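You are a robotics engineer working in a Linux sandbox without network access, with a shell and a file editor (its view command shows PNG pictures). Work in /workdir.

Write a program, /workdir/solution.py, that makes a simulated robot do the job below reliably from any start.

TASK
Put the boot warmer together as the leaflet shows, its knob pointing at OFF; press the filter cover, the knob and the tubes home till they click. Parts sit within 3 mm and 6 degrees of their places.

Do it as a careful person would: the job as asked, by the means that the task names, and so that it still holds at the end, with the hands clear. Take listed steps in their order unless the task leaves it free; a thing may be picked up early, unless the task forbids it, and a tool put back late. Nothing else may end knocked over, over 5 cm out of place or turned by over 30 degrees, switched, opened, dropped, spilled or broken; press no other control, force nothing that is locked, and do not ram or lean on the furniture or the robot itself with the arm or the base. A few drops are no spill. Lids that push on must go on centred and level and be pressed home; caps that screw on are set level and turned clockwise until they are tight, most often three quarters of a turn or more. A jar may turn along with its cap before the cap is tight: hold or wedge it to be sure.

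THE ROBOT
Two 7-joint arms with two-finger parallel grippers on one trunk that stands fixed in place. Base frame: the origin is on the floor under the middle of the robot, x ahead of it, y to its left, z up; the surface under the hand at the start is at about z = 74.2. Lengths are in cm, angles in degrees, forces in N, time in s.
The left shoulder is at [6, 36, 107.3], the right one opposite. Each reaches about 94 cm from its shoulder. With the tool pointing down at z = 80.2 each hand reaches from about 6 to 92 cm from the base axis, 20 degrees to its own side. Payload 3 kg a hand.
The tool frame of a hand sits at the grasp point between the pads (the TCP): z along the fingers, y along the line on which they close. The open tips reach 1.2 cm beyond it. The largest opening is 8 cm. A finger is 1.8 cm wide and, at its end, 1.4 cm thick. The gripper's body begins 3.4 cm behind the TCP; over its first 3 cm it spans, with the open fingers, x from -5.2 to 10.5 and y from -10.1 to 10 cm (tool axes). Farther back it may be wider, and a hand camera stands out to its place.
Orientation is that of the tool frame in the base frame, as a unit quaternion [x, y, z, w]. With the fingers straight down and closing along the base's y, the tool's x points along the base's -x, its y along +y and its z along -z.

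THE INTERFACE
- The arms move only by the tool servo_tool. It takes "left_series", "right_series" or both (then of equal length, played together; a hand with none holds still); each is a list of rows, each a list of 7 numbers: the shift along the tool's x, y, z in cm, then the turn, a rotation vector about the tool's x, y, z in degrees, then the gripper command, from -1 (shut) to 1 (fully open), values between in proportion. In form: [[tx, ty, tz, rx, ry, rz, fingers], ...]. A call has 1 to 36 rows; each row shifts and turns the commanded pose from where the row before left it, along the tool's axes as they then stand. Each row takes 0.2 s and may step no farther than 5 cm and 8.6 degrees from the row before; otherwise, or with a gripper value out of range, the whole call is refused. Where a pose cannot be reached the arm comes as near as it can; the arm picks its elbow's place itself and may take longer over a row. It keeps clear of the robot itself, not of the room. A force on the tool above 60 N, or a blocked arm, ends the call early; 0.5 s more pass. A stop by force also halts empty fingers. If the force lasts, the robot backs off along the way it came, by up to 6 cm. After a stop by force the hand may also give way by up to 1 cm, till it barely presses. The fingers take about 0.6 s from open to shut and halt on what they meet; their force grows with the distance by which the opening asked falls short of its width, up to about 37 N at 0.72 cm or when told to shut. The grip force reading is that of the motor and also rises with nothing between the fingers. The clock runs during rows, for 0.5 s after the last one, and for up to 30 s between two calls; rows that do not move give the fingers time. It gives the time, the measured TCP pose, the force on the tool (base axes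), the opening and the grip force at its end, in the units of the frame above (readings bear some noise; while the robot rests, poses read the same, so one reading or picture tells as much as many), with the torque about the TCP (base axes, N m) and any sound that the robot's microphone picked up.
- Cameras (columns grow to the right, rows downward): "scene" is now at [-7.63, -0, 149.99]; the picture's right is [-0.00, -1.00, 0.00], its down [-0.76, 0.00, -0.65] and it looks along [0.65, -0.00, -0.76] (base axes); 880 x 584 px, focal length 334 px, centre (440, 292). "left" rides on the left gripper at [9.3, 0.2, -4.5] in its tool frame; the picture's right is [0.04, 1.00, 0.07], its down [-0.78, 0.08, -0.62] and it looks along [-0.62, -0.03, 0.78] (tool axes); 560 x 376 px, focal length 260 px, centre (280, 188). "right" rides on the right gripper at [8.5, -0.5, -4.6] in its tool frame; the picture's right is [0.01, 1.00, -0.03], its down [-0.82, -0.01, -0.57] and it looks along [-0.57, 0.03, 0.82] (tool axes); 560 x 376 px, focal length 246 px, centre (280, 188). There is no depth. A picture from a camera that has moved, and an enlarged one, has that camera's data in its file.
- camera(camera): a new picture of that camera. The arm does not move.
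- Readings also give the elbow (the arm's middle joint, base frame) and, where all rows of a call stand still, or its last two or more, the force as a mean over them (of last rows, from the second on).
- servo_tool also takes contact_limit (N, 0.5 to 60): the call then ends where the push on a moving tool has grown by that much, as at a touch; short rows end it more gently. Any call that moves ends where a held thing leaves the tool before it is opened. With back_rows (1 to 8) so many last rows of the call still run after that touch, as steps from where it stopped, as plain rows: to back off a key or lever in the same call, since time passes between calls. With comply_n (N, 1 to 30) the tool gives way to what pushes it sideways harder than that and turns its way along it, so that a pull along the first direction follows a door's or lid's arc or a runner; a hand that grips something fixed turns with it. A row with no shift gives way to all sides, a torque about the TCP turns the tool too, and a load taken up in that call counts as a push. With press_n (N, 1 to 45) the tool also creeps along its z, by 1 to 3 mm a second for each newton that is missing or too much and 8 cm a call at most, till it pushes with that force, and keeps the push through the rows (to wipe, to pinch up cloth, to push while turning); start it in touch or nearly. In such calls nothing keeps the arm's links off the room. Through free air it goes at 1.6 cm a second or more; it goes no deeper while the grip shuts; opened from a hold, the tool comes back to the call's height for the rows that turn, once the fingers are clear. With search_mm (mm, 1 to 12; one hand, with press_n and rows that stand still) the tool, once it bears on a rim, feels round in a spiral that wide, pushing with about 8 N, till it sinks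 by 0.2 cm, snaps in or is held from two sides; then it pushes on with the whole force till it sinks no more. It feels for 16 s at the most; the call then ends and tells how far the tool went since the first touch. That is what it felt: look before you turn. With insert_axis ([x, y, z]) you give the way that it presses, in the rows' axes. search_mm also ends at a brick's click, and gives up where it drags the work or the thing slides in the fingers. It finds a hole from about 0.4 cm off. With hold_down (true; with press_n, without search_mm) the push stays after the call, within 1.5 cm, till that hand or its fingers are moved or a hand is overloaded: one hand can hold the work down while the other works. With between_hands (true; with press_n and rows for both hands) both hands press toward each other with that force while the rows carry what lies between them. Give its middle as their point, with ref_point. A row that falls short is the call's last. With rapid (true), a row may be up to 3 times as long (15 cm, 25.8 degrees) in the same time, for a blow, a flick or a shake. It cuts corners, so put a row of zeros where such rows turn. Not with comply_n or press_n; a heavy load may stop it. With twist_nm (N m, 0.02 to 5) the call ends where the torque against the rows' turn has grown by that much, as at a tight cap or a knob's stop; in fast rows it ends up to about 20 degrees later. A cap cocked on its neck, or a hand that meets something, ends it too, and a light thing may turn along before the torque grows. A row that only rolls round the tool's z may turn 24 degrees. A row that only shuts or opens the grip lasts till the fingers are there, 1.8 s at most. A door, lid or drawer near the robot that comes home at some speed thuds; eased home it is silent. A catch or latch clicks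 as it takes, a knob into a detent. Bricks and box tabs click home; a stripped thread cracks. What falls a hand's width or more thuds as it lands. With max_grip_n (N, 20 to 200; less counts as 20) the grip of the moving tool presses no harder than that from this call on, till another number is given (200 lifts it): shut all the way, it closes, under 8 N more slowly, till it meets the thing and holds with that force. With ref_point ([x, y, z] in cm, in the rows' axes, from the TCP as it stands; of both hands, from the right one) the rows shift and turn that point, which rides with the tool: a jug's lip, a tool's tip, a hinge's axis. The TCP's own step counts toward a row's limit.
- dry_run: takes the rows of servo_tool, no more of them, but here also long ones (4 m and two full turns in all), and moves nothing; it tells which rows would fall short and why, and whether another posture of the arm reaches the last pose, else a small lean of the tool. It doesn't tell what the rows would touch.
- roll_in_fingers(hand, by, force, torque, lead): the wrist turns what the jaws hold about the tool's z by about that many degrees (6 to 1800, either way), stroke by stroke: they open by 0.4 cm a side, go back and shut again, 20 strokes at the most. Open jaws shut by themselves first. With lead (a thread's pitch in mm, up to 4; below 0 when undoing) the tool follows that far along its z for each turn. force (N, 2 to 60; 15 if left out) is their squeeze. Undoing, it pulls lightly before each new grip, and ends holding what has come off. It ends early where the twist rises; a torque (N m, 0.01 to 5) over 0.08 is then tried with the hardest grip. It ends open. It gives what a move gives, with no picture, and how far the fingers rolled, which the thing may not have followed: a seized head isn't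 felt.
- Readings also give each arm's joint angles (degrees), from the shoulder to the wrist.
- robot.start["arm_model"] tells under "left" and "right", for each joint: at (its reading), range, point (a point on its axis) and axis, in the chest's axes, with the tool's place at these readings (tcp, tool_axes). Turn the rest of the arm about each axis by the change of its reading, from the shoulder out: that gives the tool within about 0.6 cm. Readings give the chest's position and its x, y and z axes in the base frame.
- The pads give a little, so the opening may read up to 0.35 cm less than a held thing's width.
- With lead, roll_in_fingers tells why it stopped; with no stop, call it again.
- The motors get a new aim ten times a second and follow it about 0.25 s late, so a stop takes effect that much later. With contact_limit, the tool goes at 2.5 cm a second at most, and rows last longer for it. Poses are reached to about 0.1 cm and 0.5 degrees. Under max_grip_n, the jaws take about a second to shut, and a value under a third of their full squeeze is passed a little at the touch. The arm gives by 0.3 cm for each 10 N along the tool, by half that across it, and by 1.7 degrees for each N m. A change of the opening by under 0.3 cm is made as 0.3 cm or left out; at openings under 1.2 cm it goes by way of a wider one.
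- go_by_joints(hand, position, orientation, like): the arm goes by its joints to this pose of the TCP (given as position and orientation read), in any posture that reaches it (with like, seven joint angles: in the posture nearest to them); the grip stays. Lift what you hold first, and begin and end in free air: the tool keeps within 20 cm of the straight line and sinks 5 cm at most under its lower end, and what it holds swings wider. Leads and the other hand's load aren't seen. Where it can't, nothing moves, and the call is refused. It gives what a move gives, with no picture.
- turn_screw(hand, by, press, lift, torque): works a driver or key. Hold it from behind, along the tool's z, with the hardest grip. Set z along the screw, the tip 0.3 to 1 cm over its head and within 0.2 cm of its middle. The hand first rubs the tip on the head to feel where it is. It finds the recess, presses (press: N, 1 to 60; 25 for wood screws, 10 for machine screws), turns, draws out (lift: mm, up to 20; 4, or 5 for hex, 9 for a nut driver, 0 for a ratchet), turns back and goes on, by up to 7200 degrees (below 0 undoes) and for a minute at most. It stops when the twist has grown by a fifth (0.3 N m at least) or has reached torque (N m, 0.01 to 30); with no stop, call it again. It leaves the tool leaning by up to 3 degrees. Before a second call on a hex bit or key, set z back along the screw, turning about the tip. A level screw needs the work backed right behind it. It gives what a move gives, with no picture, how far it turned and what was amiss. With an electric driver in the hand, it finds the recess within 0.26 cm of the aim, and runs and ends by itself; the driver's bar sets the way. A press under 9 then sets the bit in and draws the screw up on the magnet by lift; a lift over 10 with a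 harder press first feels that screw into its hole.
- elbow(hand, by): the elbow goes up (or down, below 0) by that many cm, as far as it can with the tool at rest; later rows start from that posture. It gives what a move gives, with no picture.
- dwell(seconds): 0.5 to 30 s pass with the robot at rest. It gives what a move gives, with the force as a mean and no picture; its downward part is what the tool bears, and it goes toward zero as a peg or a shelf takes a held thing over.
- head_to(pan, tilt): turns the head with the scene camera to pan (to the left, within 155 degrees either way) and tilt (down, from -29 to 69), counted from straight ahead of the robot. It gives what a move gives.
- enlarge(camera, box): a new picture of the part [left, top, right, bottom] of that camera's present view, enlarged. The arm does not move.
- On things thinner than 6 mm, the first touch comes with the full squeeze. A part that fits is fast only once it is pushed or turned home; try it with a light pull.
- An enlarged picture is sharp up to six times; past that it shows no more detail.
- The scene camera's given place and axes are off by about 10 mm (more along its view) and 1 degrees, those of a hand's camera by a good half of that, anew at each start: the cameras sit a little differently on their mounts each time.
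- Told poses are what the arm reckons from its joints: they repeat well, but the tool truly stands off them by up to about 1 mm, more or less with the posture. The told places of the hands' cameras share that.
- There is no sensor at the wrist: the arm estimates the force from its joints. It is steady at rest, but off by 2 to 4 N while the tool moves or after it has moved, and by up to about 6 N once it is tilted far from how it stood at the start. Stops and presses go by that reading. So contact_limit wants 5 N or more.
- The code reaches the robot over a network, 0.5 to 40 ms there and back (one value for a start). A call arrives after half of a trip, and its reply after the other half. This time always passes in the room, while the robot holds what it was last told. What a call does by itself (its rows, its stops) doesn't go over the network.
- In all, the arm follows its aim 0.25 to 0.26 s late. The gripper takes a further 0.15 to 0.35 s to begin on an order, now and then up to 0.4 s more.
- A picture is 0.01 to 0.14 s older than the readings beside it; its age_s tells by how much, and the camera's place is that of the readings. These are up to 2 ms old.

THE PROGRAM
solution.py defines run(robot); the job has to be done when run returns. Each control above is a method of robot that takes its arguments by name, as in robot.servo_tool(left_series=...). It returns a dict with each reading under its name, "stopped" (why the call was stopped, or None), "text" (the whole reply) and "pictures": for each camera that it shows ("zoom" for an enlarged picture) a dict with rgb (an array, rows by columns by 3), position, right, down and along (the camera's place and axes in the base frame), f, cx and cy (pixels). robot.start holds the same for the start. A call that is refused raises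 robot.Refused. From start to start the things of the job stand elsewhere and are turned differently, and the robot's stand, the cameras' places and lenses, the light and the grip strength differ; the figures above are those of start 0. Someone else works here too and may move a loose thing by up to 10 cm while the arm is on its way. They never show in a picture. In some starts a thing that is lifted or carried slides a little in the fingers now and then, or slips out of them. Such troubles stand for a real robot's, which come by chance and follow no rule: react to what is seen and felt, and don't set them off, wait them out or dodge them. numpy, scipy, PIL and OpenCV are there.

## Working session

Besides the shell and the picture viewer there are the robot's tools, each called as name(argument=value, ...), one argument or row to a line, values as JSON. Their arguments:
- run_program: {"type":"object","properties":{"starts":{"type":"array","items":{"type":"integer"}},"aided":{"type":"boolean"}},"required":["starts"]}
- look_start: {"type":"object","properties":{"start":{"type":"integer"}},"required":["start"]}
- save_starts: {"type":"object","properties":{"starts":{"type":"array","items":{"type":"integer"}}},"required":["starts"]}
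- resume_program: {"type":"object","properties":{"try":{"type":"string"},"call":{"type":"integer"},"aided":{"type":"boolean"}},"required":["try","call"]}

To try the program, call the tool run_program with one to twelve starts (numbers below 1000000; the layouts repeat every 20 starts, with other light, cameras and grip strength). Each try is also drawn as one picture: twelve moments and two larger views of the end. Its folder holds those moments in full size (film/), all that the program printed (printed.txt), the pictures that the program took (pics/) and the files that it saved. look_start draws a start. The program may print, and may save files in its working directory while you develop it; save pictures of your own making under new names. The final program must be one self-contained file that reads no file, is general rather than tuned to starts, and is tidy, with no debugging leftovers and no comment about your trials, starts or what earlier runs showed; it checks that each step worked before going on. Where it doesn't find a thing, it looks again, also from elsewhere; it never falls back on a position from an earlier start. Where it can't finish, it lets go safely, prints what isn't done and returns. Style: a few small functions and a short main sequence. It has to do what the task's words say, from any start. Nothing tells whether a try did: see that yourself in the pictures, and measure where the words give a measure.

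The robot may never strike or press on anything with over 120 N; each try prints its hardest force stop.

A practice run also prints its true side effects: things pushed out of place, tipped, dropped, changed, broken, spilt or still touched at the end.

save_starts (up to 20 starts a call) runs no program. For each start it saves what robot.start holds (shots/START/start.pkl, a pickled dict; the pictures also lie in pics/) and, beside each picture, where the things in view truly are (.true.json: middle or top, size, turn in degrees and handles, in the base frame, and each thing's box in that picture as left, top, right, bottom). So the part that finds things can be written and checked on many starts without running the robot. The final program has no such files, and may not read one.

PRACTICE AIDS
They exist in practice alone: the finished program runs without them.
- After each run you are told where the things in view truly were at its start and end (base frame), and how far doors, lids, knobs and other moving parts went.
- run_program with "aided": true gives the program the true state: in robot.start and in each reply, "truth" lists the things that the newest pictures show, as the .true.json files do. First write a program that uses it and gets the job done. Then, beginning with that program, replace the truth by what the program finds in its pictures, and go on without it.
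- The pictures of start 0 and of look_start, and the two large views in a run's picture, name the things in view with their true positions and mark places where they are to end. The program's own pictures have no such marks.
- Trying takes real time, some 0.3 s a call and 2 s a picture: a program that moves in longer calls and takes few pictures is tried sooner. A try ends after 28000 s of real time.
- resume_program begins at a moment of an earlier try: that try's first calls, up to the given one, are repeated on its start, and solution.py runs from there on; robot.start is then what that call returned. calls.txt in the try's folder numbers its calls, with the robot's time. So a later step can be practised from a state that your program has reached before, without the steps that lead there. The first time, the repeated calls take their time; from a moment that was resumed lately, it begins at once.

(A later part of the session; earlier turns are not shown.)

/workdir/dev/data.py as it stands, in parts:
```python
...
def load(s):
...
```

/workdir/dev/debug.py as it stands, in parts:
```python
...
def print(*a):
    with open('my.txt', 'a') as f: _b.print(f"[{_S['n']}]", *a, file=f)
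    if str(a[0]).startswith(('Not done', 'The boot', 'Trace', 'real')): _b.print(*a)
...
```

```bash
cd /workdir; cat src/k_act.py src/l_way.py src/m_main.py
```

```text
# ---------------------------------------------------------------- handling parts

SLID, SWUNG, ARCHED = (0.2, 0.2, 0.1, 0.1, 0.2, 0.2), (0.5, 0.2, 0.5, 0.5, 3, 0.5), (0.03, 0.15, 0.5, 5, 0.5, 2)
IN_PLACE = (0.5, 0.5, 0.03, 0.1, 0.1, 2)


def seen_closely(bench, part, view):
    """The support for the part at or near its place in a close view, and its pose."""
    kind, before = part.kind, part.pose
    spread = ON_TABLE if bench.is_on_table(part) else ADRIFT
    others = likeliest(kind, guesses(kind, RESTS[kind.name] + ODD_RESTS[kind.name], view, part.foot, 4), 4)
    found = [settled(kind, pose, view, spread) for pose in [before] + others]
    score, pose = best_of((score - 0.1 * (abs(tilt_of(pose) - tilt_of(before)) > 45), pose) for score, pose in found)
    return found[0] if found[0][0] > score - 0.03 else (score, nearest_alike(kind, pose, before))


def look_closely(bench, arm, part):
    """Measure the part from right above it, and tell the shift from where it was thought to be.
    A view that leaves out one of its ends does not tell how far along its axis it lies."""
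    kind, before = part.kind, part.pose
    view = bench.unhidden(kind.clearest(arm.camera.look(part.body.grown(2.5).corners)), before, part)
    score, pose = seen_closely(bench, part, view)
    cut_off, abreast = share_shown(kind, pose, view) < 0.9, pose @ shift(z=(inverse(pose) @ before)[2, 3])
    if cut_off and support(kind, abreast, view) > score - 0.25:
        pose = abreast
    if score < LIKELY:
        part.stale = True
        bench.refuted.append(part)
        raise Trouble(f"the {kind.name} is not where it was seen")
    part.pose = pose
    if distance(before, pose) > 1 or norm(turn_between(before, pose)) > 10:
        if cut_off:
            bench.parts.remove(part)
            look_down(bench, part.foot)
        raise Trouble(f"the {kind.name} lies otherwise than it was seen")
    return pose @ inverse(before)


def squared(kind, hold):
    """The hold once the shutting fingers have centred the part and squared it to their pads."""
    across = hold[1, :3]
    face = unit(across * [1, 1, 0]) if kind.round and abs(across[2]) < 0.7 else across.round()
    return shift(y=-hold[1, 3]) @ hold @ turn(*np.degrees(np.cross(face, across)))


def clasp(arm, part, width):
    arm.grip(0, max_grip_n=200 if part.kind.name in CLICKING else 20)
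    if abs(arm.width - width) > 0.8:
        raise Trouble(f"the fingers missed the {part.kind.name}")
    arm.load, arm.hold = part, squared(part.kind, inverse(arm.pose) @ part.pose)


def pinch(arm, felt, width):
    """Lift the felt a little in a pinch so light that it only arches, and see that it hangs level."""
    start = arm.pose
    arm.grip(width + 0.2, max_grip_n=200)
    arm.grip(width - 0.125)
    arm.load, arm.hold = felt, squared(felt.kind, inverse(start) @ raised(felt.pose, 0.4))
    arm.follow([raised(start, 1)], step=0.4)
    try:
        measure_hold(arm, arm.camera.look(felt.body.grown(2).corners))
    except Trouble:
        arm.follow([start], step=0.4)
        raise


def pick(bench, plan):
    arm, part = plan.pick.arm, plan.part
    go_to(bench, plan.pick, HOVER, opening=plan.width + SLACK)
    tool = look_closely(bench, arm, part) @ plan.pick.tool
    try:
        arm.move(raised(tool, HOVER - 1))
        if arm.feel(tool, step=0.5, force=8) and not arm.is_at(tool, 0.3):
            raise Trouble(f"the hand met something over the {part.kind.name}")
        (pinch if part.buckles else clasp)(arm, part, plan.width)
        bench.parts.remove(part)
    except Trouble:
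        arm.load, part.stale = None, True
        arm.grip(max(plan.width + SLACK, arm.width + RELEASE))
        raise
    finally:
        arm.move(raised(tool, HOVER))


def firm_hold(kind, hold, view):
    """How a part sits in the shut fingers, in which it may have slid or swung: the support and the hold."""
    slips = [shift(x, 0, z) for x in (-0.8, 0, 0.8) for z in (-0.6, 0, 0.8)]
    slips += [turn(y=angle) for angle in (-20, -10, 10, 20)]
    kept = refined(kind, hold, view, SLID)
    others = [refined(kind, slip @ hold, view, SWUNG) for slip in slips]
    return best_of([(edge_support(kind, kept, view), kept)]
                   + [(edge_support(kind, other, view) - 0.04 - 0.02 * distance(other, hold), other) for other in others])


def light_hold(felt, hold, view):
    """The same for the pinched felt, by its flat end. How far it has ridden up is left out, unless that is too far."""
    end, up = felt.end(hold[0, 0]), hold[:3, 2] * -np.sign(hold[2, 2])
    others = [refined(end, shift(*rise * up) @ hold, view, ARCHED, (0.4, 0.3, 0.2, 0.1))
              for rise in np.arange(-1.6, 1.7, 0.4)]
    score, seen = best_of((edge_support(end, other, view) - 0.05 * distance(other, shift(*up / 2) @ hold), other)
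                          for other in others)
    rise = (place_of(seen) - place_of(hold)) @ up
    level = -0.6 < rise < 1.2 and norm(turn_between(hold, seen)) < 8
    return score * level, shift(*-rise * up) @ seen


def measure_hold(arm, view):
    measure = light_hold if arm.load.buckles else firm_hold
    score, hold = measure(arm.load.kind, arm.hold, view.at(inverse(arm.pose) @ view.pose))
    if score < LIKELY:
        raise Trouble(f"the {arm.load.kind.name} does not sit well in the fingers")
    arm.hold = hold


def seat_in_view(bench, seat, view):
    """The seat's pose as a hand's view shows it, or None."""
    carrier, found = bench.carrier(seat), []
    if share_shown(carrier.kind, carrier.pose, view) < 0.2:
        return None
    for rough in (np.eye(4), followed([carrier], view, 1.5)):
        if carrier is bench.base:
            found.append(bench.base_motion(view, rough, IN_PLACE))
        else:
            pose = refined(carrier.kind, rough @ carrier.pose, view, IN_PLACE)
            found.append((edge_support(carrier.kind, pose, view), pose @ inverse(carrier.pose)))
    score, motion = best_of(found)
    return motion @ bench.seat_pose(seat) if score > SURE else None


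def nearest_alike(kind, goal, pose):
    """Of the poses in which the part sits as in the goal, the one that is turned least from this pose."""
    return min(goal @ kind.symmetries(), key=lambda alike: norm(turn_between(pose, alike)))


def aim(bench, arm, seat, trusting):
    """Bring the held part over the seat and measure both in one picture. The tool's pose for letting go,
    or None if the seat does not show and its known place is not to be trusted."""
    kind, target = arm.load.kind, seat_target(bench, seat)
    rim = ball(place_of(bench.on_base(seat.spot, seat.rim)), 4)
    carry(bench, arm, target)
    for _ in range(3):
        held = Thing(kind, arm.pose @ arm.hold)
        view = arm.camera.look(np.vstack([held.body.grown(1).corners, rim]))
        measure_hold(arm, view)
        held.pose = arm.pose @ arm.hold
        goal = seat_in_view(bench, seat, view.past([held.corners]))
        if goal is None and not trusting:
            return None
        goal = raised(bench.seat_pose(seat) if goal is None else goal, bench.slide(seat))
        tool = nearest_alike(kind, goal, held.pose) @ inverse(arm.hold)
        if arm.is_at(raised(tool, target.hover), 0.7):
            break
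        arm.move(raised(tool, target.hover))
    return tool


def lower_into(bench, arm, seat, tool):
    """Feel the part down into its seat, searching round if it comes to stand on the rim."""
    depth = bench.depth(seat)
    arm.move(raised(tool, depth + 1.3))
    touched = arm.feel(raised(tool, -0.1), step=0.25)
    if touched and arm.pose[2, 3] - tool[2, 3] > depth - 0.35 and seat.name != "felt":
        arm.press(10, search_mm=4)
        if arm.pose[2, 3] - tool[2, 3] > depth - 0.2:
            raise Trouble(f"the {seat.name} does not go in")
    if seat.name in CLICKING:
        arm.press(20, comply_n=7)


def press_home(bench, part):
    """Press on the part's top with the fingertips, harder and harder, till it clicks."""
    clicks, opening, obstacles = bench.link.clicks, CLICKING[part.kind.name], bench.obstacles(part)
    top = raised(part.pose, part.kind.middle[2] + FINGERTIPS)
    tools = [top @ pointing_down(yaw, pitch) for yaw in range(0, 360, 15) for pitch in (-20, 0, 20)]
    station = cheapest(option for arm in bench.arms for option in stations(arm, obstacles, tools, opening))
    part.presses += 1
    if not station:
        raise Trouble(f"no hand gets onto the {part.kind.name} to press it")
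    arm = station.arm
    go_to(bench, station, 3.5, opening)
    if arm.feel(raised(station.tool, -0.5)):
        for force in (30, 45):
            if bench.link.clicks == clicks:
                arm.press(force, comply_n=7)
        if bench.link.clicks == clicks:
            arm.move(raised(station.tool, 1.5))
            arm.feel(raised(station.tool, -2.5), step=0.12, force=50)
    part.clicked = bench.link.clicks > clicks
    arm.move(raised(station.tool, HOVER))


def check(bench, part):
    """Look whether a part that was let go sits in its seat, and press it home if it has yet to click."""
    name, (score, pose) = part.kind.name, sighted(bench, part.seat)
    skew = norm(turn_between(part.pose, pose)[:3 if len(part.kind.symmetries()) < 5 else 2])
    sits = score > LIKELY and skew < 6 and distance(pose, part.pose) < (0.9 if name == "nozzle" else 0.6)
    if not sits and not part.clicked:
        part.seat, part.pose, part.stale = None, pose, score < LIKELY
        raise Trouble(f"the {name} does not sit right")
    if name in CLICKING and not part.clicked and part.presses < 3:
        press_home(bench, part)
        return
    part.checked = True
    if not sits:
        bench.doubts.append(f"the {name} clicked, but does not look as if it sat right")
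    elif name in CLICKING and not part.clicked:
        bench.doubts.append(f"the {name} sits in its place, but was not heard to click")


def carry(bench, arm, target):
    """Bring the held part over the target."""
    station = placings(arm, [arm.hold], arm.width, target)[0]
    if not station:
        raise Trouble(f"the {arm.load.kind.name} cannot be brought to its place as it is held")
    go_to(bench, station, target.hover)
    return station


def fit(bench, arm, seat):
    """Put the held part into this seat. If the hand's camera does not show the seat, look round for the base first."""
    kind, clicks = arm.load.kind, bench.link.clicks
    tool = aim(bench, arm, seat, trusting=False)
    if tool is None:
        look_round(bench)
        tool = aim(bench, arm, seat, trusting=True)
    hover = seat_target(bench, seat).hover
    if not attempt(lower_into, bench, arm, seat, tool) and arm.load:
        arm.move(raised(tool, hover))
        raise Trouble(f"the {seat.name} has to be taken anew")
    part = Thing(kind, bench.seat_pose(seat), seat)
    part.clicked = bench.link.clicks > clicks
    bench.parts.append(part)
    if arm.load:
        arm.let_go()
    arm.move(raised(arm.pose, hover))


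def set_down(bench, arm, target):
    part, tool = arm.load, carry(bench, arm, target).tool
    underside = apply(tool @ arm.hold, part.kind.corners)[:, 2].min()
    arm.feel(raised(tool, bench.centre[2] - underside - 0.3), step=0.4)
    part.pose = arm.pose @ arm.hold
    part.pose = part.kind.resting(part.pose, np.r_[place_of(part.pose)[:2], bench.centre[2]])
    arm.let_go()
    bench.parts.append(part)
    arm.move(raised(tool, target.hover))


def push(bench, plan):
    arm = plan.start.arm
    go_to(bench, plan.start, HOVER, plan.opening)
    start = look_closely(bench, arm, plan.part) @ plan.start.tool
    blocked = arm.feel(start, step=0.5, force=8) or arm.feel(shift(*plan.way) @ start, force=10)
    arm.move(raised(arm.pose, HOVER))
    plan.part.stale = True
    if blocked:
        raise Trouble(f"the hand met something as it pushed the {plan.part.kind.name}")


# ---------------------------------------------------------------- making way

NEAR = 25
Push = namedtuple("Push", "cost part opening start way")


def fitting(bench, parts, seats):
    """The best transfer of one of these parts to one of these seats, or None."""
    targets = [seat_target(bench, seat) for seat in seats]
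    return cheapest(plan for part in parts if (plan := transfer(bench, part, targets)))


def fits_in_its_turn(bench, part):
    """Whether the part can be brought to its seat with room to spare, once the parts before it are fitted."""
    seats = [seat for seat in bench.open_seats() if seat.name == part.kind.name]
    for seat in seats:
        later = bench.supposing(filled=set(SEATS[:SEATS.index(seats[-1]) + 1]) - {seat})
        wary = later.supposing()
        wary.clutter = bench.clutter + [body.grown(1.2) for body in bench.leaflets + [t.body for t in later.fitted]]
        if not any(picks(wary, part)) or not (part.kind.name == "nozzle" or fitting(later, [part], [seat])):
            return False
    return True


def free_spots(bench, part, count=8):
    """The most open places of the table."""
    spots = np.array([spot for spot in square(bench.centre, WORK_RADIUS, 2) if bench.has_footing(spot)])
    room = least_gaps(bench.clutter + bench.bodies(part), spots + UP) - 0.05 * norm(spots - bench.centre)
    for _ in range(count):
        if room.max() > 2:
            yield spots[room.argmax()]
            room[norm(spots - spots[room.argmax()]) < 8] = 0


def resting_places(bench, part):
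    """The part as it could be set down elsewhere."""
    kind = part.kind
    for spot, (rest, period) in itertools.product(free_spots(bench, part), RESTS[kind.name]):
        for yaw in range(0, 360 if kind.name == "knob" else max(period, 1), 45):
            moved = Thing(kind, kind.resting(turn(z=yaw) @ rest, spot))
            if least_gaps(bench.clutter + bench.bodies(part), moved.corners).min() > 1.5:
                yield moved


def removal(bench, part, wanted):
    """A transfer of the part to a spot from which it can be fitted, out of the wanted part's way, or None."""
    for moved in resting_places(bench, part) if any(picks(bench, part)) else []:
        out_of_the_way = part is wanted or distance(moved.pose, wanted.pose) > NEAR
        plan = out_of_the_way and transfer(bench, part, [table_target(bench.supposing(part), moved)])
        if plan and fits_in_its_turn(bench.supposing(part, moved), moved):
            return plan
    return None


def pushes(bench, part):
    """The ways to push a part along or across its length with the fingertips."""
    heading, others = heading_of(part), bench.clutter + bench.bodies(part)
    along, across, _ = axes = turn(z=heading)[:3, :3].T
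    half_length, half_width, half_height = (part.kind.half_extent(axis @ part.pose[:3, :3]) for axis in axes)
    opening = float(np.clip(half_length - 1.5, 1.3, OPEN))
    reaches = (along, half_length + opening / 2 + 2.8, [0]), (across, half_width + 1.4, [-opening / 2, 0, opening / 2])
    for sign, (axis, reach, offsets) in itertools.product((1, -1), reaches):
        tools = [shift(*place_of(part.pose) - sign * axis * reach + offset * along + level * UP) @ pointing_down(heading + yaw, pitch)
                 for offset in offsets for level in (0.8, half_height + 0.2) for yaw in (90, 270) for pitch in range(-24, 25, 6)]
        starts = [workable(stations(arm, bench.obstacles(), tools, opening)) for arm in bench.arms]
        for way in sign * axis * np.array([[3], [4.5], [7], [11], [16], [21]]):
            swept = part.corners[::5] + subdivided([0 * way, way], step=2)[1:, None]
            if least_gaps(others, swept).min() < 0.3 or not bench.has_footing(place_of(part.pose) + way):
                break
            starts = [workable(stations(found[0].arm, bench.obstacles(part), [start.tool for start in found], opening,
                                        (way, way + HOVER * UP))) for found in starts if found]
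            if start := cheapest(itertools.chain(*starts)):
                yield Push(start.cost + norm(way) / 3, part, opening, start, way)


def after_push(bench, plan):
    """The bench and the part as they would be after this push."""
    moved = Thing(plan.part.kind, shift(*plan.way - 0.6 * unit(plan.way)) @ plan.part.pose)
    return bench.supposing(plan.part, moved), moved


def freeing_push(bench, part):
    """The first of one or two pushes after which the part can be taken, or None."""
    firsts = workable(pushes(bench, part)) if np.ptp(part.corners[:, 2]) < 5 else []
    singles = ((plan, after_push(bench, plan)) for plan in firsts)
    pairs = ((plan, after_push(state[0], then)) for plan in firsts for state in [after_push(bench, plan)]
             for then in pushes(*state) if abs(unit(then.way) @ unit(plan.way)) < 0.5)
    if any(picks(bench, part)):
        return next((plan for plan, state in singles if fits_in_its_turn(*state)), None)
    return next((plan for plan, state in itertools.chain(singles, pairs) if any(picks(*state))), None)


def remedies(bench, wanted):
    """Plans, or None for each that cannot be made, that bring this part nearer to being taken: the best first."""
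    near = sorted((part for part in bench.loose() if 0 < distance(part.pose, wanted.pose) < NEAR),
                  key=lambda part: distance(part.pose, wanted.pose))
    yield removal(bench, wanted, wanted)
    yield from (removal(bench, part, wanted) for part in near if any(picks(bench.supposing(part), wanted)))
    yield freeing_push(bench, wanted)
    yield from (removal(bench, part, wanted) for part in near)


def make_way(bench, parts):
    """Move one thing so that one of these parts can be brought to its seat, or else have another look at them."""
    plan = next((plan for part in parts for plan in remedies(bench, part) if plan), None)
    if isinstance(plan, Push):
        push(bench, plan)
    elif plan:
        pick(bench, plan)
        set_down(bench, plan.pick.arm, plan.target)
    else:
        bench.parts = [part for part in bench.parts if part not in parts]
        look_from_above(bench, *{part.kind.name for part in parts})
        raise Trouble(f"no way was found to take the {parts[0].kind.name}")


# ---------------------------------------------------------------- the job

ROUNDS = 20


def next_move(bench, foresee):
    """Check the part that was fitted last, or fit the next one of the leaflet, or do one thing that this needs first."""
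    if unchecked := [part for part in bench.fitted if not part.checked]:
        return check(bench, unchecked[0])
    seats = bench.next_seats()
    name = seats[0].name
    look_from_above(bench, *bench.kinds)
    if not bench.loose(name):
        raise Trouble(f"no {name} is to be seen")
    if foresee and name == "tube" and len(seats) == 2:
        if shut_in := [part for part in bench.loose() if not fits_in_its_turn(bench, part)]:
            return make_way(bench, shut_in)
    plan = fitting(bench, bench.loose(name), seats)
    if not plan:
        return make_way(bench, bench.loose(name))
    pick(bench, plan)
    return fit(bench, plan.pick.arm, plan.target.seat)


def empty_hands(bench):
    """Set down whatever a hand still holds: where it lay, or else on a free spot of the table."""
    for arm in bench.arms:
        if part := arm.load:
            places = [part] * bench.is_on_table(part) + list(resting_places(bench, part))
            targets = (table_target(bench, place, height) for height in (0, 1, 3) for place in places)
            if target := next((target for target in targets if placings(arm, [arm.hold], arm.width, target)[0]), None):
                set_down(bench, arm, target)


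def fit_next(bench):
    """Tell whether one more part could be fitted."""
    before = bench.progress()
    for round_ in range(ROUNDS):
        went_well = attempt(next_move, bench, round_ < ROUNDS // 2)
        bench.setbacks = 0 if went_well else bench.setbacks + 1
        if bench.progress() > before:
            return True
        attempt(empty_hands, bench)
        attempt(look_round, bench)
    return False


def run(robot):
    bench = Bench(robot)
    if not any(attempt(get_bearings, bench) for _ in range(3)):
        print("Not done: the base could not be located, so nothing was fitted.")
        return
    while bench.progress() < len(SEATS) and fit_next(bench):
        pass
    done = [part.seat for part in bench.fitted if part.checked]
    faults = bench.doubts + [f"a {seat.name} is not fitted" for seat in SEATS if seat not in done]
    print(f"Not done: {'; '.join(faults)}." if faults else "The boot warmer is put together.")
```

```bash
cd /workdir; cat dev/ed.py dev/debug.py dev/sum.sh dev/rng.sh dev/lg.py; cat dev/e11.py dev/fs.py
```

```text
import re,glob,textwrap
def sub(old,new):
    hits=[p for p in glob.glob('/workdir/src/*.py') if old in open(p).read()]
    assert len(hits)==1 and open(hits[0]).read().count(old)==1,(hits,old[:60])
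    s=open(hits[0]).read(); open(hits[0],'w').write(s.replace(old,new))
def redef(new,name=None):
    """replace a top-level function/class, or a method if the text is indented"""
    new=new.strip('\n'); ind=re.match(' *',new).group() if new else ''
    name=name or re.search(r'(?:def|class) (\w+)',new).group(1)
    pat=r'^%s(?:def|class) %s\b.*?(?=^\n%s|\Z)'%(ind,name,'(?:    [@d]|\n)' if ind else '\n')
    hits=[(p,m) for p in glob.glob('/workdir/src/*.py') for m in re.finditer(pat,open(p).read(),re.S|re.M)]
    assert len(hits)==1,(name,len(hits))
    p,m=hits[0]; s=open(p).read()
    open(p,'w').write(s[:m.start()]+new+'\n'+s[m.end():] if new else s[:m.start()]+s[m.end()+2:])


# ================= practice logging (not part of the final program)
import pickle as _pk, time as _time, traceback as _tb
np.set_printoptions(precision=2, suppress=True, linewidth=200)
_N = {'boot warmer base': 'base', 'felt filter': 'felt', 'filter cover': 'cover', 'timer knob': 'knob', 'air tube': 'tube', 'drip cup': 'cup', 'nozzle': 'nozzle'}
_S = dict(n=0, truth=[], pic=None, log=[], bench=None, depth=0, calls=[])
import builtins as _b
def print(*a):
    with open('my.txt', 'a') as f: _b.print(f"[{_S['n']}]", *a, file=f)
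    if str(a[0]).startswith(('Not done', 'The boot', 'Trace', 'real')): _b.print(*a)
_p = print
_call = Link.call
def _logged(self, control, **kw):
    _S['n'] += 1
    r = _call(self, control, **kw)
    if r.get('pictures'):
        _S['pic'] = list(r['pictures'].values())[0]; _S['truth'] = r.get('truth', [])
    hand = kw.get('hand') or ('left' if 'left_series' in kw else 'right')
    opts = {k: v for k, v in kw.items() if k in ('contact_limit', 'press_n', 'search_mm')}
    heard = re.findall('heard:.*', r['text'])
    odd = [l[:110] for l in r['text'].split('\n') if not re.match(r'(time_s|left_|right_|chest|head pan|heard|stops so far|stopped|\w+ joints allow)', l) and control in ('servo_tool', 'go_by_joints') and l.strip()]
    line = f"{control} {hand[0]} {opts} {(r.get('stopped') or '').split(';')[0][-60:]} {heard} pos {r.get(hand + '_position')} F {r.get(hand + '_ft_force')} w {r.get(hand + '_grip_width')}"
    _S['calls'].append(f"[{_S['n']}] t={r.get('time_s')} " + (line + ' | '.join(odd) if 'camera' not in kw else control + ' ' + kw['camera']))
    if (r.get('stopped') and 'as was asked' not in r['stopped']) or heard or control == 'go_by_joints' or 'search_mm' in opts: _p('!', line)
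    return r
Link.call = _logged
def _true(name, pose):
    c = [t for t in _S['truth'] if _N.get(t['name']) == name and 'centre' in t]
    return min(c, key=lambda t: norm(np.array(t['centre']) - place_of(pose))) if c else None
def _err(name, pose):
    t = _true(name, pose)
    if not t: return ''
    per = {'felt': 180, 'cover': 180, 'knob': 360, 'base': 360}.get(name)
    return f"err {place_of(pose) - t['centre']} tilt {tilt_of(pose):.1f}/{t['tilt']}" + (f" yaw {wrap(yaw_of(pose) - t['yaw'], per):.1f}" if per else '')
def _snap(tag, camera, things, **more):
    b = _S['bench']
    pic = dict(_S['pic']); pic['rgb'] = cv2.imencode('.png', pic['rgb'])[1]
    _S['log'].append(dict(n=_S['n'], tag=tag, pic=pic, cam=camera.name, cor=camera.correction, tone=camera.table_tone, truth=_S['truth'], things=things, scale=b.base.kind.scale,
                          base=b.base.pose, parts=[(p.kind.name, p.pose, p.seat and SEATS.index(p.seat)) for p in b.parts], leaflets=[tuple(x) for x in b.leaflets], clutter=[tuple(x) for x in b.clutter],
                          tool=camera.arm and camera.arm.pose, width=camera.arm and camera.arm.width, **more))
def _wrap(name, before=None, after=None):
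    f = globals()[name]
    def g(*a, **k):
        memo = before(*a, **k) if before else None
        _S['scores'] = []; r = None
        try:
            r = f(*a, **k); return r
        finally:
            if after:
                try: after(r, memo, *a, **k)
                except Exception: _tb.print_exc()
    globals()[name] = g
_settled = settled
def settled(*a, **k):
    r = _settled(*a, **k); _S.setdefault('scores', []).append(r[0]); return r
_sc = lambda: f"s{max(_S['scores'], default=0):.2f}"
def _a(r, m, b, views, h=None): _S['bench'] = b; _p('calibrate', h, f'scale {b.base.kind.scale:.3f}', place_of(b.base.pose), _err('base', b.base.pose), [(round(sum(t['size'][:2]) / 32, 3), t['foot_top_z']) for t in _S['truth'] if _N.get(t['name']) == 'base'], f'table {b.centre[2]:.2f}')
_wrap('calibrate', after=_a)
def _a(r, m, b):
    _S['pic'], _S['truth'] = _S['wide']
    bad = [f"{p.kind.name} {_err(p.kind.name, p.pose)}" for p in b.parts + [b.base] if (t := _true(p.kind.name, p.pose)) and norm(place_of(p.pose) - t['centre']) > (.28 if p.seat or p is b.base else .7)]
    miss = [n for n in b.kinds if b.missing(n)]
    if bad or miss or not b.fitted: _p('look_round missing', miss, 'bad', bad, 'clutter', len(b.clutter))
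    _snap('round', b.scene, [(p.kind.name, p.pose) for p in b.parts + [b.base]])
_wrap('track_base', lambda b, view: _S.update(wide=(_S['pic'], _S['truth'])))
_wrap('look_round', after=_a)
def _a(r, m, b, view, c, rad):
    if rad < WORK_RADIUS:
        _p('above', [n for n in b.kinds if b.missing(n)]); _snap('above', min(b.arms, key=lambda a: distance(a.pose, view.pose)).camera, [(p.kind.name, p.pose) for p in b.parts], centre=c, radius=rad)
_wrap('add_parts', after=_a)
_wrap('pick', lambda b, plan: _p('PICK', plan.part.kind.name, plan.pick.arm.hand, f'cost {plan.cost:.1f} lean {180 - tilt_of(plan.pick.tool):.0f}', place_of(plan.part.pose), 'to seat' if plan.target.seat else 'AWAY'))
_wrap('push', lambda b, plan: _p('PUSH', plan.part.kind.name, plan.way))
def _a(r, m, b, arm, part): _p(' close', _sc(), 'moved', place_of(part.pose) - place_of(m), _err(part.kind.name, part.pose)); _snap('close', arm.camera, [(part.kind.name, part.pose)], before=m)
_wrap('look_closely', lambda b, arm, part: part.pose, _a)
def _a(r, m, arm, view):
    _p(' hold', _sc(), f'w {arm.width}', 'slid', place_of(arm.hold) - place_of(m), m[:3, :3] @ turn_between(m, arm.hold), _err(arm.load.kind.name, arm.pose @ arm.hold)); _snap('hold', arm.camera, [(arm.load.kind.name, arm.pose @ arm.hold)], before=m)
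_wrap('measure_hold', lambda arm, view: arm.hold, _a)
def _a(r, m, b, seat, view):
    _p(' seat', _sc(), r is not None and (place_of(r) - place_of(b.seat_pose(seat)), turn_between(b.seat_pose(seat), r)))
_wrap('seat_in_view', after=_a)
_wrap('lower_into', after=lambda r, m, b, arm, seat, tool: _p(' lowered', place_of(arm.pose) - place_of(tool)))
def _a(r, m, b, seat):
    _p(' sighted', seat.name, f's{r[0]:.2f}', 'off', place_of(r[1]) - place_of(b.seat_pose(seat)), turn_between(b.seat_pose(seat), r[1]).round(1), _err(seat.name, r[1])); _snap('inspect', b.scene, [(seat.name, r[1])], seat=SEATS.index(seat))
_wrap('sighted', after=_a)
_wrap('check', after=lambda r, m, b, part: _p(' inspect', part.checked))
_wrap('press_home', after=lambda r, m, b, part: _p(' pressed', part.clicked))
for _name in ('firm_hold', 'light_hold'): _wrap(_name, after=lambda r, *a: _S['scores'].append(r[0]))
def _a(r, m, arm, obstacles):
    d = arm.joints - arm.kinematics.solve([arm.parking])[0][0]
    if not m: _S['calls'].append(f'parked {arm.hand} {d.round()}')
_wrap('park', lambda arm, obstacles: arm.is_at(arm.parking, 1), _a)
def _verdict():
    _S['bench'].link.call('camera', camera='scene')
    T = [t for t in _S['truth'] if t['name'] in _N]
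    base = [t for t in T if _N[t['name']] == 'base']
    if not base: return
    base = base[0]; sc = sum(base['size'][:2]) / 32; out = []
    for seat in SEATS:
        goal = shift(*base['centre'][:2], base['foot_top_z'][0]) @ turn(z=base['yaw']) @ shift(*np.r_[seat.spot, seat.floor] * sc + Kind(seat.name, sc).middle)
        t = _true(seat.name, goal)
        if not t: out.append(seat.name + ' unseen'); continue
        d = norm(place_of(goal) - t['centre']); per = {'felt': 180, 'cover': 180, 'knob': 360}.get(seat.name, 1e-3)
        a = max(abs(wrap(t['tilt'], 180)), abs(wrap(t['yaw'] - base['yaw'], per)))
        if d > 0.25 or a > 2.5: out.append(f'{seat.name} {d:.2f} {a:.0f}')
    _p('VERDICT', out, 'clicks', _S['bench'].link.clicks)
_run = run
def run(robot):
    t0 = _time.time()
    try: _run(robot)
    except Exception: print(_tb.format_exc())
    finally:
        try: _verdict()
        except Exception: print(_tb.format_exc())
        _pk.dump(_S['log'], open('log.pkl', 'wb')); open('mycalls.txt', 'w').write('\n'.join(_S['calls'])); print(f'real {_time.time() - t0:.0f} s, cpu {_time.process_time():.0f}')
#!/bin/bash
# short digest of runs
for d in /workdir/runs/$1*; do echo "== $(basename $d)"; python3 - $d <<'PY'
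import re,sys
out=[]
for l in open(sys.argv[1]+'/my.txt'):
    l=l.rstrip(); m=re.match(r'\[(\d+)\] +(.*)',l)
    if not m: out.append('\n'+l); continue
    n,t=m.groups()
    if t.startswith('PICK'): w=t.split(); out.append(f"{n}:{w[1][:3]}{w[2][0].upper()}{w[6]}"+('>away' if 'AWAY' in t else ''))
    elif t.startswith('PUSH'): out.append(f"{n}:{t}")
    elif t.startswith('Setback'): out.append(f"\n  !{n} {t[9:110]}\n")
    elif t.startswith('inspect'): out.append('ok' if 'True' in t else '')
    elif t.startswith('look_round') and 'missing [] bad []' not in t:
        s=re.sub(r" tilt.*?'|'| clutter.*|missing \[\] | bad \[\]","",t[11:])[:90]
        key=re.sub(r'[-\d. ]','',s)
        if key!=globals().get('last'): out.append(f"<{n} {s}>")
        last=key
    elif t.startswith('! ') and 'snap' not in t: out.append(f"({n} {t[2:].split(' pos')[0]})")
    elif t.startswith(('Not done','The boot','real','Trace','VERDICT')): out.append(f"{n} "+t[:120])
print(' '.join(out))
PY
done
#!/bin/bash
# rng.sh RUN from to [file]
awk -F'[][]' -v a=$2 -v b=$3 '$2>=a && $2<=b' /workdir/runs/$1/${4:-my.txt} | cut -c1-${W:-200}
from sim import *
np.set_printoptions(precision=2,suppress=True,linewidth=200)
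def log(run):
    d=glob.glob(f'/workdir/runs/{run}')[0] if 'start' in run else glob.glob(f'/workdir/runs/{run}_*')[0]
    L=pickle.load(open(d+'/log.pkl','rb'))
    for e in L: e['run']=os.path.basename(d)
    return L
def pic_of(e): return dict(e['pic'],rgb=cv2.imdecode(e['pic']['rgb'],1))
def view_of(e):
    v=View(pic_of(e),e['cor'],e['tone'])
    return v.past(apply(e['tool'],hand_bodies(e['width']))) if e['cam']!='scene' else v
_B={}
def bench_at(e):
    if 'b' not in _B: _B['b']=Bench(Fake(0))
    b=copy.copy(_B['b']); b.set_base(e['base'],e['scale']); b.parts=[Thing(b.kinds[n],p,None if s is None else SEATS[s]) for n,p,s in e['parts']]
    b.leaflets=[Body(*x) for x in e['leaflets']]; b.clutter=[Body(*x) for x in e['clutter']]; return b
def drawn(e,things=None,r=7):
    im=draw(pic_of(e),[(Kind(n,e['scale']),p,view_of(e)) for n,p in (e['things'] if things is None else things)],r=r)
    im=cv2.resize(im,(560,376),interpolation=cv2.INTER_AREA) if e['cam']!='scene' else im
    cv2.putText(im,f"{e['run']} {e['n']} {e['tag']}",(5,18),0,.55,(0,255,0),2); return im
if __name__=='__main__':
    ims=[]
    for a in sys.argv[1:]:
        run,ns=a.split(':'); L=log(run); ims+=[drawn(e) for n in ns.split(',') for e in L if str(e['n'])==n]
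    sheet(ims,3 if ims[0].shape[1]<600 else 2,'/tmp/v.png')


def run(robot):
    import pickle
    b = Bench(robot); L, R = b.arms; log = []
    obs = [slab(np.array([60, 0, 74]), 17)]
    def go(arm, goal): travel(Station(0, arm, goal, arm.kinematics.solve([goal])[0][0]), obs)
    park(L, obs); park(R, obs)
    T = b.link.call('camera', camera='scene')['truth']; t0 = t = [t for t in T if t['name'] == 'felt filter'][0]
    S = sum([t for t in T if 'base' in t['name']][0]['size'][:2]) / 32; z = t['foot_top_z'][0]
    arm = L if t['centre'][1] > 0 else R
    def look():
        pic = arm.camera.picture(ball(place_of(arm.pose), 4.5)); pic = dict(pic, rgb=cv2.imencode('.png', pic['rgb'])[1])
        u = [u for u in b.link.readings['truth'] if u['name'] == 'felt filter'] or [u for u in b.link.call('camera', camera=arm.hand)['truth'] if u['name'] == 'felt filter']
        return dict(u[0], pic=pic, tool=arm.pose, w=arm.width, force=b.link.readings[arm.hand + '_gripper_force'])
    W = 3.14 * S; arm.opening = W + 1.6; rng = np.random.default_rng(int(S * 1000))
    at = lambda t, h, dx=0, dy=0, pitch=0: shift(*t['centre'][:2], z + h) @ turn(z=wrap(t['yaw'] - t0['yaw'], 180) + wrap(t0['yaw'], 180)) @ shift(dx, dy) @ pointing_down(0, pitch)
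    go(arm, at(t, 8))
    try:
      for rep, tips, pitch, stages in CASES:
        h = tips + np.abs(turn(y=pitch)[2, :3]) @ [0.9, 0, 1.2]; dx, dy = rng.normal(0, 0.08, 2)
        g, g0 = at(t, h, dx, dy, pitch), at(t0, h, dx, 0, pitch); ws = []
        arm.move(raised(g, 2.5)); arm.follow([g], .8); e = rng.normal(0, .02)
        for sq in stages: arm.grip(W - sq + e); ws.append(arm.width - W)
        arm.follow([raised(g, 1.5)], .4); u = v = look()
        if u['centre'][2] - t['centre'][2] > 1.2 and abs(wrap(u['tilt'], 180)) < 25:
            arm.follow([raised(g, 3), shift(-5, 5, 14) @ g @ turn(z=25), raised(g0, 3)]); b.link.call('dwell', seconds=3); v = look()
            if v['centre'][2] - t['centre'][2] > 2: arm.follow([raised(g0, 0.85 - tips)], .6)
        if rep % 2: arm.grip(W + 0.1)
        arm.grip(W + 0.45); arm.move(raised(arm.pose, 2.8)); arm.grip(W + 1.6); t2 = look()
        log.append(dict(rep=rep, pitch=pitch, stages=stages, ws=ws, dx=dx, dy=dy, tips=tips, S=S, z=z, t0=t0, t=t, u=u, v=v, t2=t2)); t = t2
        if abs(wrap(t['tilt'], 180)) > 10:
            p = at(t, 4.0); arm.move(raised(p, 2)); arm.move(p); arm.follow([p @ shift(y=3.5 * (-1) ** len(log))], .5); arm.move(raised(p, 2)); t = look()
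            if abs(wrap(t['tilt'], 180)) > 10: break
    finally: pickle.dump(log, open('log.pkl', 'wb'))


CASES = list(itertools.product((0, 1), (0.25, 0.5), (0, 15, 30), [(-.2, .13, .5, .85), (-.3, .03, .36, .85)]))
from lg import *
rows=[]
for f in sorted(glob.glob(f'/workdir/runs/{sys.argv[1]}*/log.pkl')):
    for e in pickle.load(open(f,'rb')):
        v,t2,t0=e['v'],e['t2'],e['t0']; R=turn(z=wrap(t0['yaw'],180))[:3,:3]
        rel=(np.array(v['centre'])-place_of(v['tool']))@R; d=(np.array(t2['centre'])-t0['centre'])@R
        h=e['tips']+np.abs(turn(y=e['pitch'])[2,:3])@[.9,0,1.2]; rise=rel[2]+h-1.55*e['S']/2
        tl=abs(wrap(v['tilt'],180)); ok=v is not e['u'] and rise>-1
        s=f"w{e['ws'][-1]*100:.0f} r{rise:.1f} t{tl:.0f} d{d[0]*10:.0f},{d[1]*10:.0f},{wrap(t2['yaw']-t0['yaw'],180):.0f}" if ok else 'FAIL '+','.join(f'{w*100:.0f}' for w in e['ws'][1:])
        rows.append(((e['stages'],e['tips'],e['pitch'],e['rep']),s))
for k in sorted({r[0] for r in rows}): print(*k,'|',' | '.join(r[1] for r in rows if r[0]==k))
```

```bash
cd /workdir; ls dev runs; grep -l felt dev/e*.py; for f in $(grep -l felt dev/e[1-9].py); do echo "## $f"; cat $f | cut -c1-220; done | head -150
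```

```text
dev:
bundle.py
cache
cal3.pkl
cands.py
data.py
debug.py
e1.py
e10.py
e11.py
e2.py
e3.py
e4.py
e5.py
e6.py
e7.py
e8.py
e8b.py
e9.py
ed.py
fs.py
fv.py
geo.py
geo2.py
lg.py
lib0.py
o1.txt
o2.txt
par.sh
rng.sh
scenecal.pkl
sim.py
src_026
sum.sh
t.py
t10.py
t11.py
t12.py
t13.py
t2.py
t3.py
t4.py
t5.py
t6.py
t7.py
t8.py
t9.py
tubefix.pkl
viz.py

runs:
002_start0
003_start3
004_start3
005_start3
006_start3
007_start32
008_start0
008_start1
008_start2
008_start3
008_start4
008_start5
008_start6
008_start7
008_start8
008_start9
009_start10
009_start11
009_start12
009_start13
009_start14
009_start15
009_start16
009_start17
009_start18
009_start19
010_start1
011_start1
012_start1
013_start1
013_start16
013_start9
014_start9
015_start10
015_start11
015_start16
015_start9
016_start12
016_start16
017_start16
017_start21
018_start10
018_start21
018_start9
019_start21
020_start10
020_start21
020_start9
021_start10
021_start21
022_start10
022_start21
023_start10
023_start9
024_start10
024_start11
024_start7
024_start9
025_start40
025_start42
025_start44
025_start46
025_start48
025_start50
025_start51
025_start55
026_start42
026_start43
026_start46
026_start48
026_start52
026_start54
026_start57
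026_start58
027_start41
027_start44
027_start45
027_start47
027_start49
027_start53
027_start56
027_start59
028_start16
029_start10
029_start16
029_start41
029_start49
dev/e10.py
dev/e11.py
dev/e3.py
dev/e8.py
dev/e8b.py
## dev/e3.py
S = 21.9 / 19; Z = 73.3; YAW = -92.6; UP = np.array([0, 0, 1.])
def on_base(x, y, z): return np.array([66.39, -16.56, Z]) + S * rot('z', YAW) @ [x, y, z]
def wrap(a, p=360): return (a + p / 2) % p - p / 2
def pick(b, h, p, R, width, **kw):
    b.g[h] = min(1, (width + 2) / 4 - 1)
    b.move(h, p + 14 * UP, R); b.move(h, p, R, step=2)
    b.grip(h, 0, **kw); b.move(h, p + 14 * UP, R); b.shot(h, 'held'); b.look(h, p + 13.5 * UP, 3.5, 'heldz')
def run(robot):
    b = Bot(robot); T = b.truth
    b.move('left', [40, 50, 115])
    h = 'right'
    t = b.find('filter', T)[0]
    pick(b, h, np.r_[t['centre'][:2], Z + 2.05], down(wrap(t['yaw'], 180)), 3.6, max_grip_n=20)
    R = down(YAW + 180); p = on_base(-3.926, -3.288, 4.5) + 2.05 * UP
    b.move(h, p + 8 * UP, R); b.move(h, p + 1.5 * UP, R); b.shot(h, 'felt_over'); b.tell('filter')
    b.move(h, p - 0.2 * UP, R, step=0.3, contact_limit=6); b.shot(h, 'felt_in'); b.tell('filter')
    b.grip(h, 4.4); b.move(h, p + 10 * UP, R); b.shot(h, 'felt_done'); b.tell('filter', 'base')
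    for name, w, z, at, yaw in [('cover', 5.2, 1.7, (-3.926, -3.288), 180), ('knob', 2.9, 1.6, (4.326, -3.437), 0)]:
        t = b.find(name, T)[0]
        y0 = wrap(t['yaw'], 180)
        pick(b, h, np.r_[t['centre'][:2], Z + z], down(y0), w, max_grip_n=200)
        R = down(YAW + 180); p = on_base(*at, 4.5) + z * UP
        b.move(h, p + 8 * UP, R); b.move(h, p + 2.3 * UP, R); b.shot(h, name + '_over'); b.tell(name)
        b.move(h, p - 0.2 * UP, R, step=0.3, contact_limit=6); b.shot(h, name + '_touch'); b.tell(name)
        for f in (10, 20, 30):
            r = b.still(h, 8, press_n=f)
        print(r['text'])
        b.shot(h, name + '_in'); b.tell(name)
        b.grip(h, w + .8); b.move(h, p + 4 * UP, R); b.grip(h, 1.3 if name == 'knob' else 2.4)
        b.move(h, p, R, step=0.4, contact_limit=6)
        b.still(h, 12, press_n=45)
        b.move(h, p + 10 * UP, R); b.shot(h, name + '_done'); b.tell(name, 'base', 'filter')
## dev/e8.py


def run(robot):
    import pickle
    np.set_printoptions(precision=1, suppress=True, linewidth=200)
    b = Bench(robot); L, R = b.arms; log = []
    obs = [slab(np.array([60, 0, 74]), 17)]
    def go(arm, goal): travel(Station(0, arm, goal, arm.kinematics.solve([goal])[0][0]), obs)
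    park(L, obs); park(R, obs)
    T = b.link.call('camera', camera='scene')['truth']; t0 = t = [t for t in T if t['name'] == 'felt filter'][0]
    S = sum([t for t in T if 'base' in t['name']][0]['size'][:2]) / 32; z = t['foot_top_z'][0]
    arm = L if t['centre'][1] > 0 else R
    def look():
        pic = arm.camera.picture(ball(place_of(arm.pose), 4.5)); pic = dict(pic, rgb=cv2.imencode('.png', pic['rgb'])[1])
        return dict([u for u in b.link.readings['truth'] if u['name'] == 'felt filter'][0], pic=pic, tool=arm.pose, w=arm.width)
    W = 3.14 * S; arm.opening = W + 1.6
    at = lambda t, h, dx: shift(*t['centre'][:2], z + h) @ pointing_down(wrap(t['yaw'], 180)) @ shift(dx)
    go(arm, at(t, 8, 0))
    for dx, sq, tips in itertools.product((0, .5, -.5), (.12, .2), (.2, .4, .6, .8, 1.0, 1.2)):
        g, g0 = at(t, tips + 1.2, dx), at(t0, tips + 1.2, dx)
        arm.move(raised(g, 2.5)); arm.follow([g], .8); arm.grip(W - sq)
        arm.follow([raised(g, 1.5)], .4); u = v = look()
        if u['centre'][2] - t['centre'][2] > 1.2 and u['tilt'] < 15:
            arm.follow([raised(g, 3), shift(-5, 5, 14) @ g @ turn(z=25), raised(g0, 3)]); b.link.call('dwell', seconds=4); v = look()
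            if v['centre'][2] - t['centre'][2] > 2: arm.follow([raised(g0, 0.2)], .6)
        arm.grip(W + 0.5); arm.move(raised(arm.pose, 2.3)); arm.grip(W + 1.6); t2 = look()
        log.append(dict(dx=dx, sq=sq, tips=tips, S=S, z=z, t0=t0, t=t, u=u, v=v, t2=t2)); t = t2
        if t['tilt'] > 10: break
    pickle.dump(log, open('log.pkl', 'wb'))
```

```bash
cd /workdir; for f in dev/e8b.py dev/e10.py; do echo "## $f"; sed -n '12,60p' $f | cut -c1-240; done; cat dev/fv.py; python3 - <<'EOF'
import json,glob
d=json.load(open(glob.glob('/workdir/shots/0/pics/*scene.true.json')[0]))
for t in (d if isinstance(d,list) else d.get('things',d)):
    if 'filter' in t['name']: print(t)
EOF
```

```text
## dev/e8b.py
    arm = L if t['centre'][1] > 0 else R
    def look():
        pic = arm.camera.picture(ball(place_of(arm.pose), 4.5)); pic = dict(pic, rgb=cv2.imencode('.png', pic['rgb'])[1])
        return dict([u for u in b.link.readings['truth'] if u['name'] == 'felt filter'][0], pic=pic, tool=arm.pose, w=arm.width)
    W = 3.14 * S; arm.opening = W + 1.6
    at = lambda t, h, dx: shift(*t['centre'][:2], z + h) @ pointing_down(wrap(t['yaw'], 180)) @ shift(dx)
    go(arm, at(t, 8, 0))
    for dx, sq, under in [(dx, sq, under) for under in (.5, .35, .65) for dx in (0, .4) for sq in (.1, .101, .16, .161)]:
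        tips = 1.55 * S - under
        g, g0 = at(t, tips + 1.2, dx), at(t0, tips + 1.2, dx)
        arm.move(raised(g, 2.5)); arm.follow([g], .8); sq in (.101, .161) and arm.grip(W - sq + .33); arm.grip(W - sq)
        arm.follow([raised(g, 1.5)], .4); u = v = look()
        if u['centre'][2] - t['centre'][2] > 1.2 and u['tilt'] < 15:
            arm.follow([raised(g, 3), shift(-5, 5, 14) @ g @ turn(z=25), raised(g0, 3)]); b.link.call('dwell', seconds=4); v = look()
            if v['centre'][2] - t['centre'][2] > 2: arm.follow([raised(g0, 0.2)], .6)
        arm.grip(W + 0.5); arm.move(raised(arm.pose, 2.3)); arm.grip(W + 1.6); t2 = look()
        log.append(dict(under=under, dx=dx, sq=sq, tips=tips, S=S, z=z, t0=t0, t=t, u=u, v=v, t2=t2)); t = t2
        if t['tilt'] > 10: break
    pickle.dump(log, open('log.pkl', 'wb'))
## dev/e10.py
    def look(tag):
        pic = arm.camera.picture(ball(place_of(arm.pose), 3)); pic = dict(pic, rgb=cv2.imencode('.png', pic['rgb'])[1])
        u = [u for u in b.link.readings['truth'] if u['name'] == 'felt filter'] or [u for u in b.link.call('camera', camera='scene')['truth'] if u['name'] == 'felt filter']
        log.append(dict(u[0], pic=pic, tool=arm.pose, w=arm.width, tag=tag, S=S, z=z)); return u[0]
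    W = 3.14 * S; arm.opening = W + 1.6
    at = lambda t, h, dx: shift(*t['centre'][:2], z + h) @ turn(z=wrap(t['yaw'] - t0['yaw'], 180) + wrap(t0['yaw'], 180)) @ shift(dx) @ pointing_down(0, -15)
    go(arm, at(t, 8, 0))
    try:
      for tips, dx, air in [(0.9, 0, 0), (0.9, 0, 1), (0.3, 0, 0), (0.3, 0, 1), (1.3, 0, 0), (0.9, -1.8, 0), (0.9, -0.9, 0)]:
        g = at(t, tips + 1.2, dx)
        arm.move(raised(g, 2.5)); arm.follow([g], .8); arm.grip(W + 0.2); look((tips, dx, air, 'open'))
        for k, sq in enumerate((0.13, 0.45, 0.77, 1.1)):
            arm.grip(W - sq)
            if air and not k: arm.follow([raised(g, 1)], .4)
            look((tips, dx, air, sq))
        arm.follow([raised(g, 2)], .4); look((tips, dx, air, 'lift')); arm.follow([raised(g, 1)], .4)
        arm.grip(W + 1.6); arm.move(raised(g, 4)); t = look((tips, dx, air, 'after'))
        if abs(wrap(t['tilt'], 180)) > 10:
            p = at(t, 4.0, 0); arm.move(raised(p, 2)); arm.move(p); arm.follow([p @ shift(y=3.5)], .5); arm.move(raised(p, 2)); t = look('toppled'); log.pop()
            if abs(wrap(t['tilt'], 180)) > 10: break
    finally: pickle.dump(log, open('log.pkl', 'wb'))
from lg import *
L=pickle.load(open(glob.glob(f'/workdir/runs/{sys.argv[1]}*/log.pkl')[0],'rb')); cols=int(sys.argv[2]); ims=[]
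for e in L[int(sys.argv[3]) if len(sys.argv)>3 else 0:][:56]:
    im=cv2.resize(cv2.imdecode(e['pic']['rgb'],1),(250,168),interpolation=cv2.INTER_AREA)
    cv2.putText(im,str(e['tag']),(3,12),0,.4,(0,255,0),1); cv2.putText(im,f"w{e['w']-3.14*e['S']:.2f} z{e['centre'][2]-e['tool'][2,3]:.1f} t{e['tilt']}",(3,160),0,.45,(0,255,0),1); ims.append(im)
sheet(ims,cols,'/tmp/v.png')
{'name': 'felt filter', 'centre': [54.7, 22.7, 75.0], 'size': [5.0, 3.4, 1.7], 'yaw': 134.0, 'tilt': 0, 'foot_top_z': [74.2, 75.9], 'box': [348, 290, 370, 309]}
{'name': 'filter cover', 'centre': [56.8, -4.7, 75.3], 'size': [6.5, 4.8, 2.1], 'yaw': 80.0, 'tilt': 0, 'foot_top_z': [74.2, 76.3], 'box': [442, 283, 466, 303]}
```

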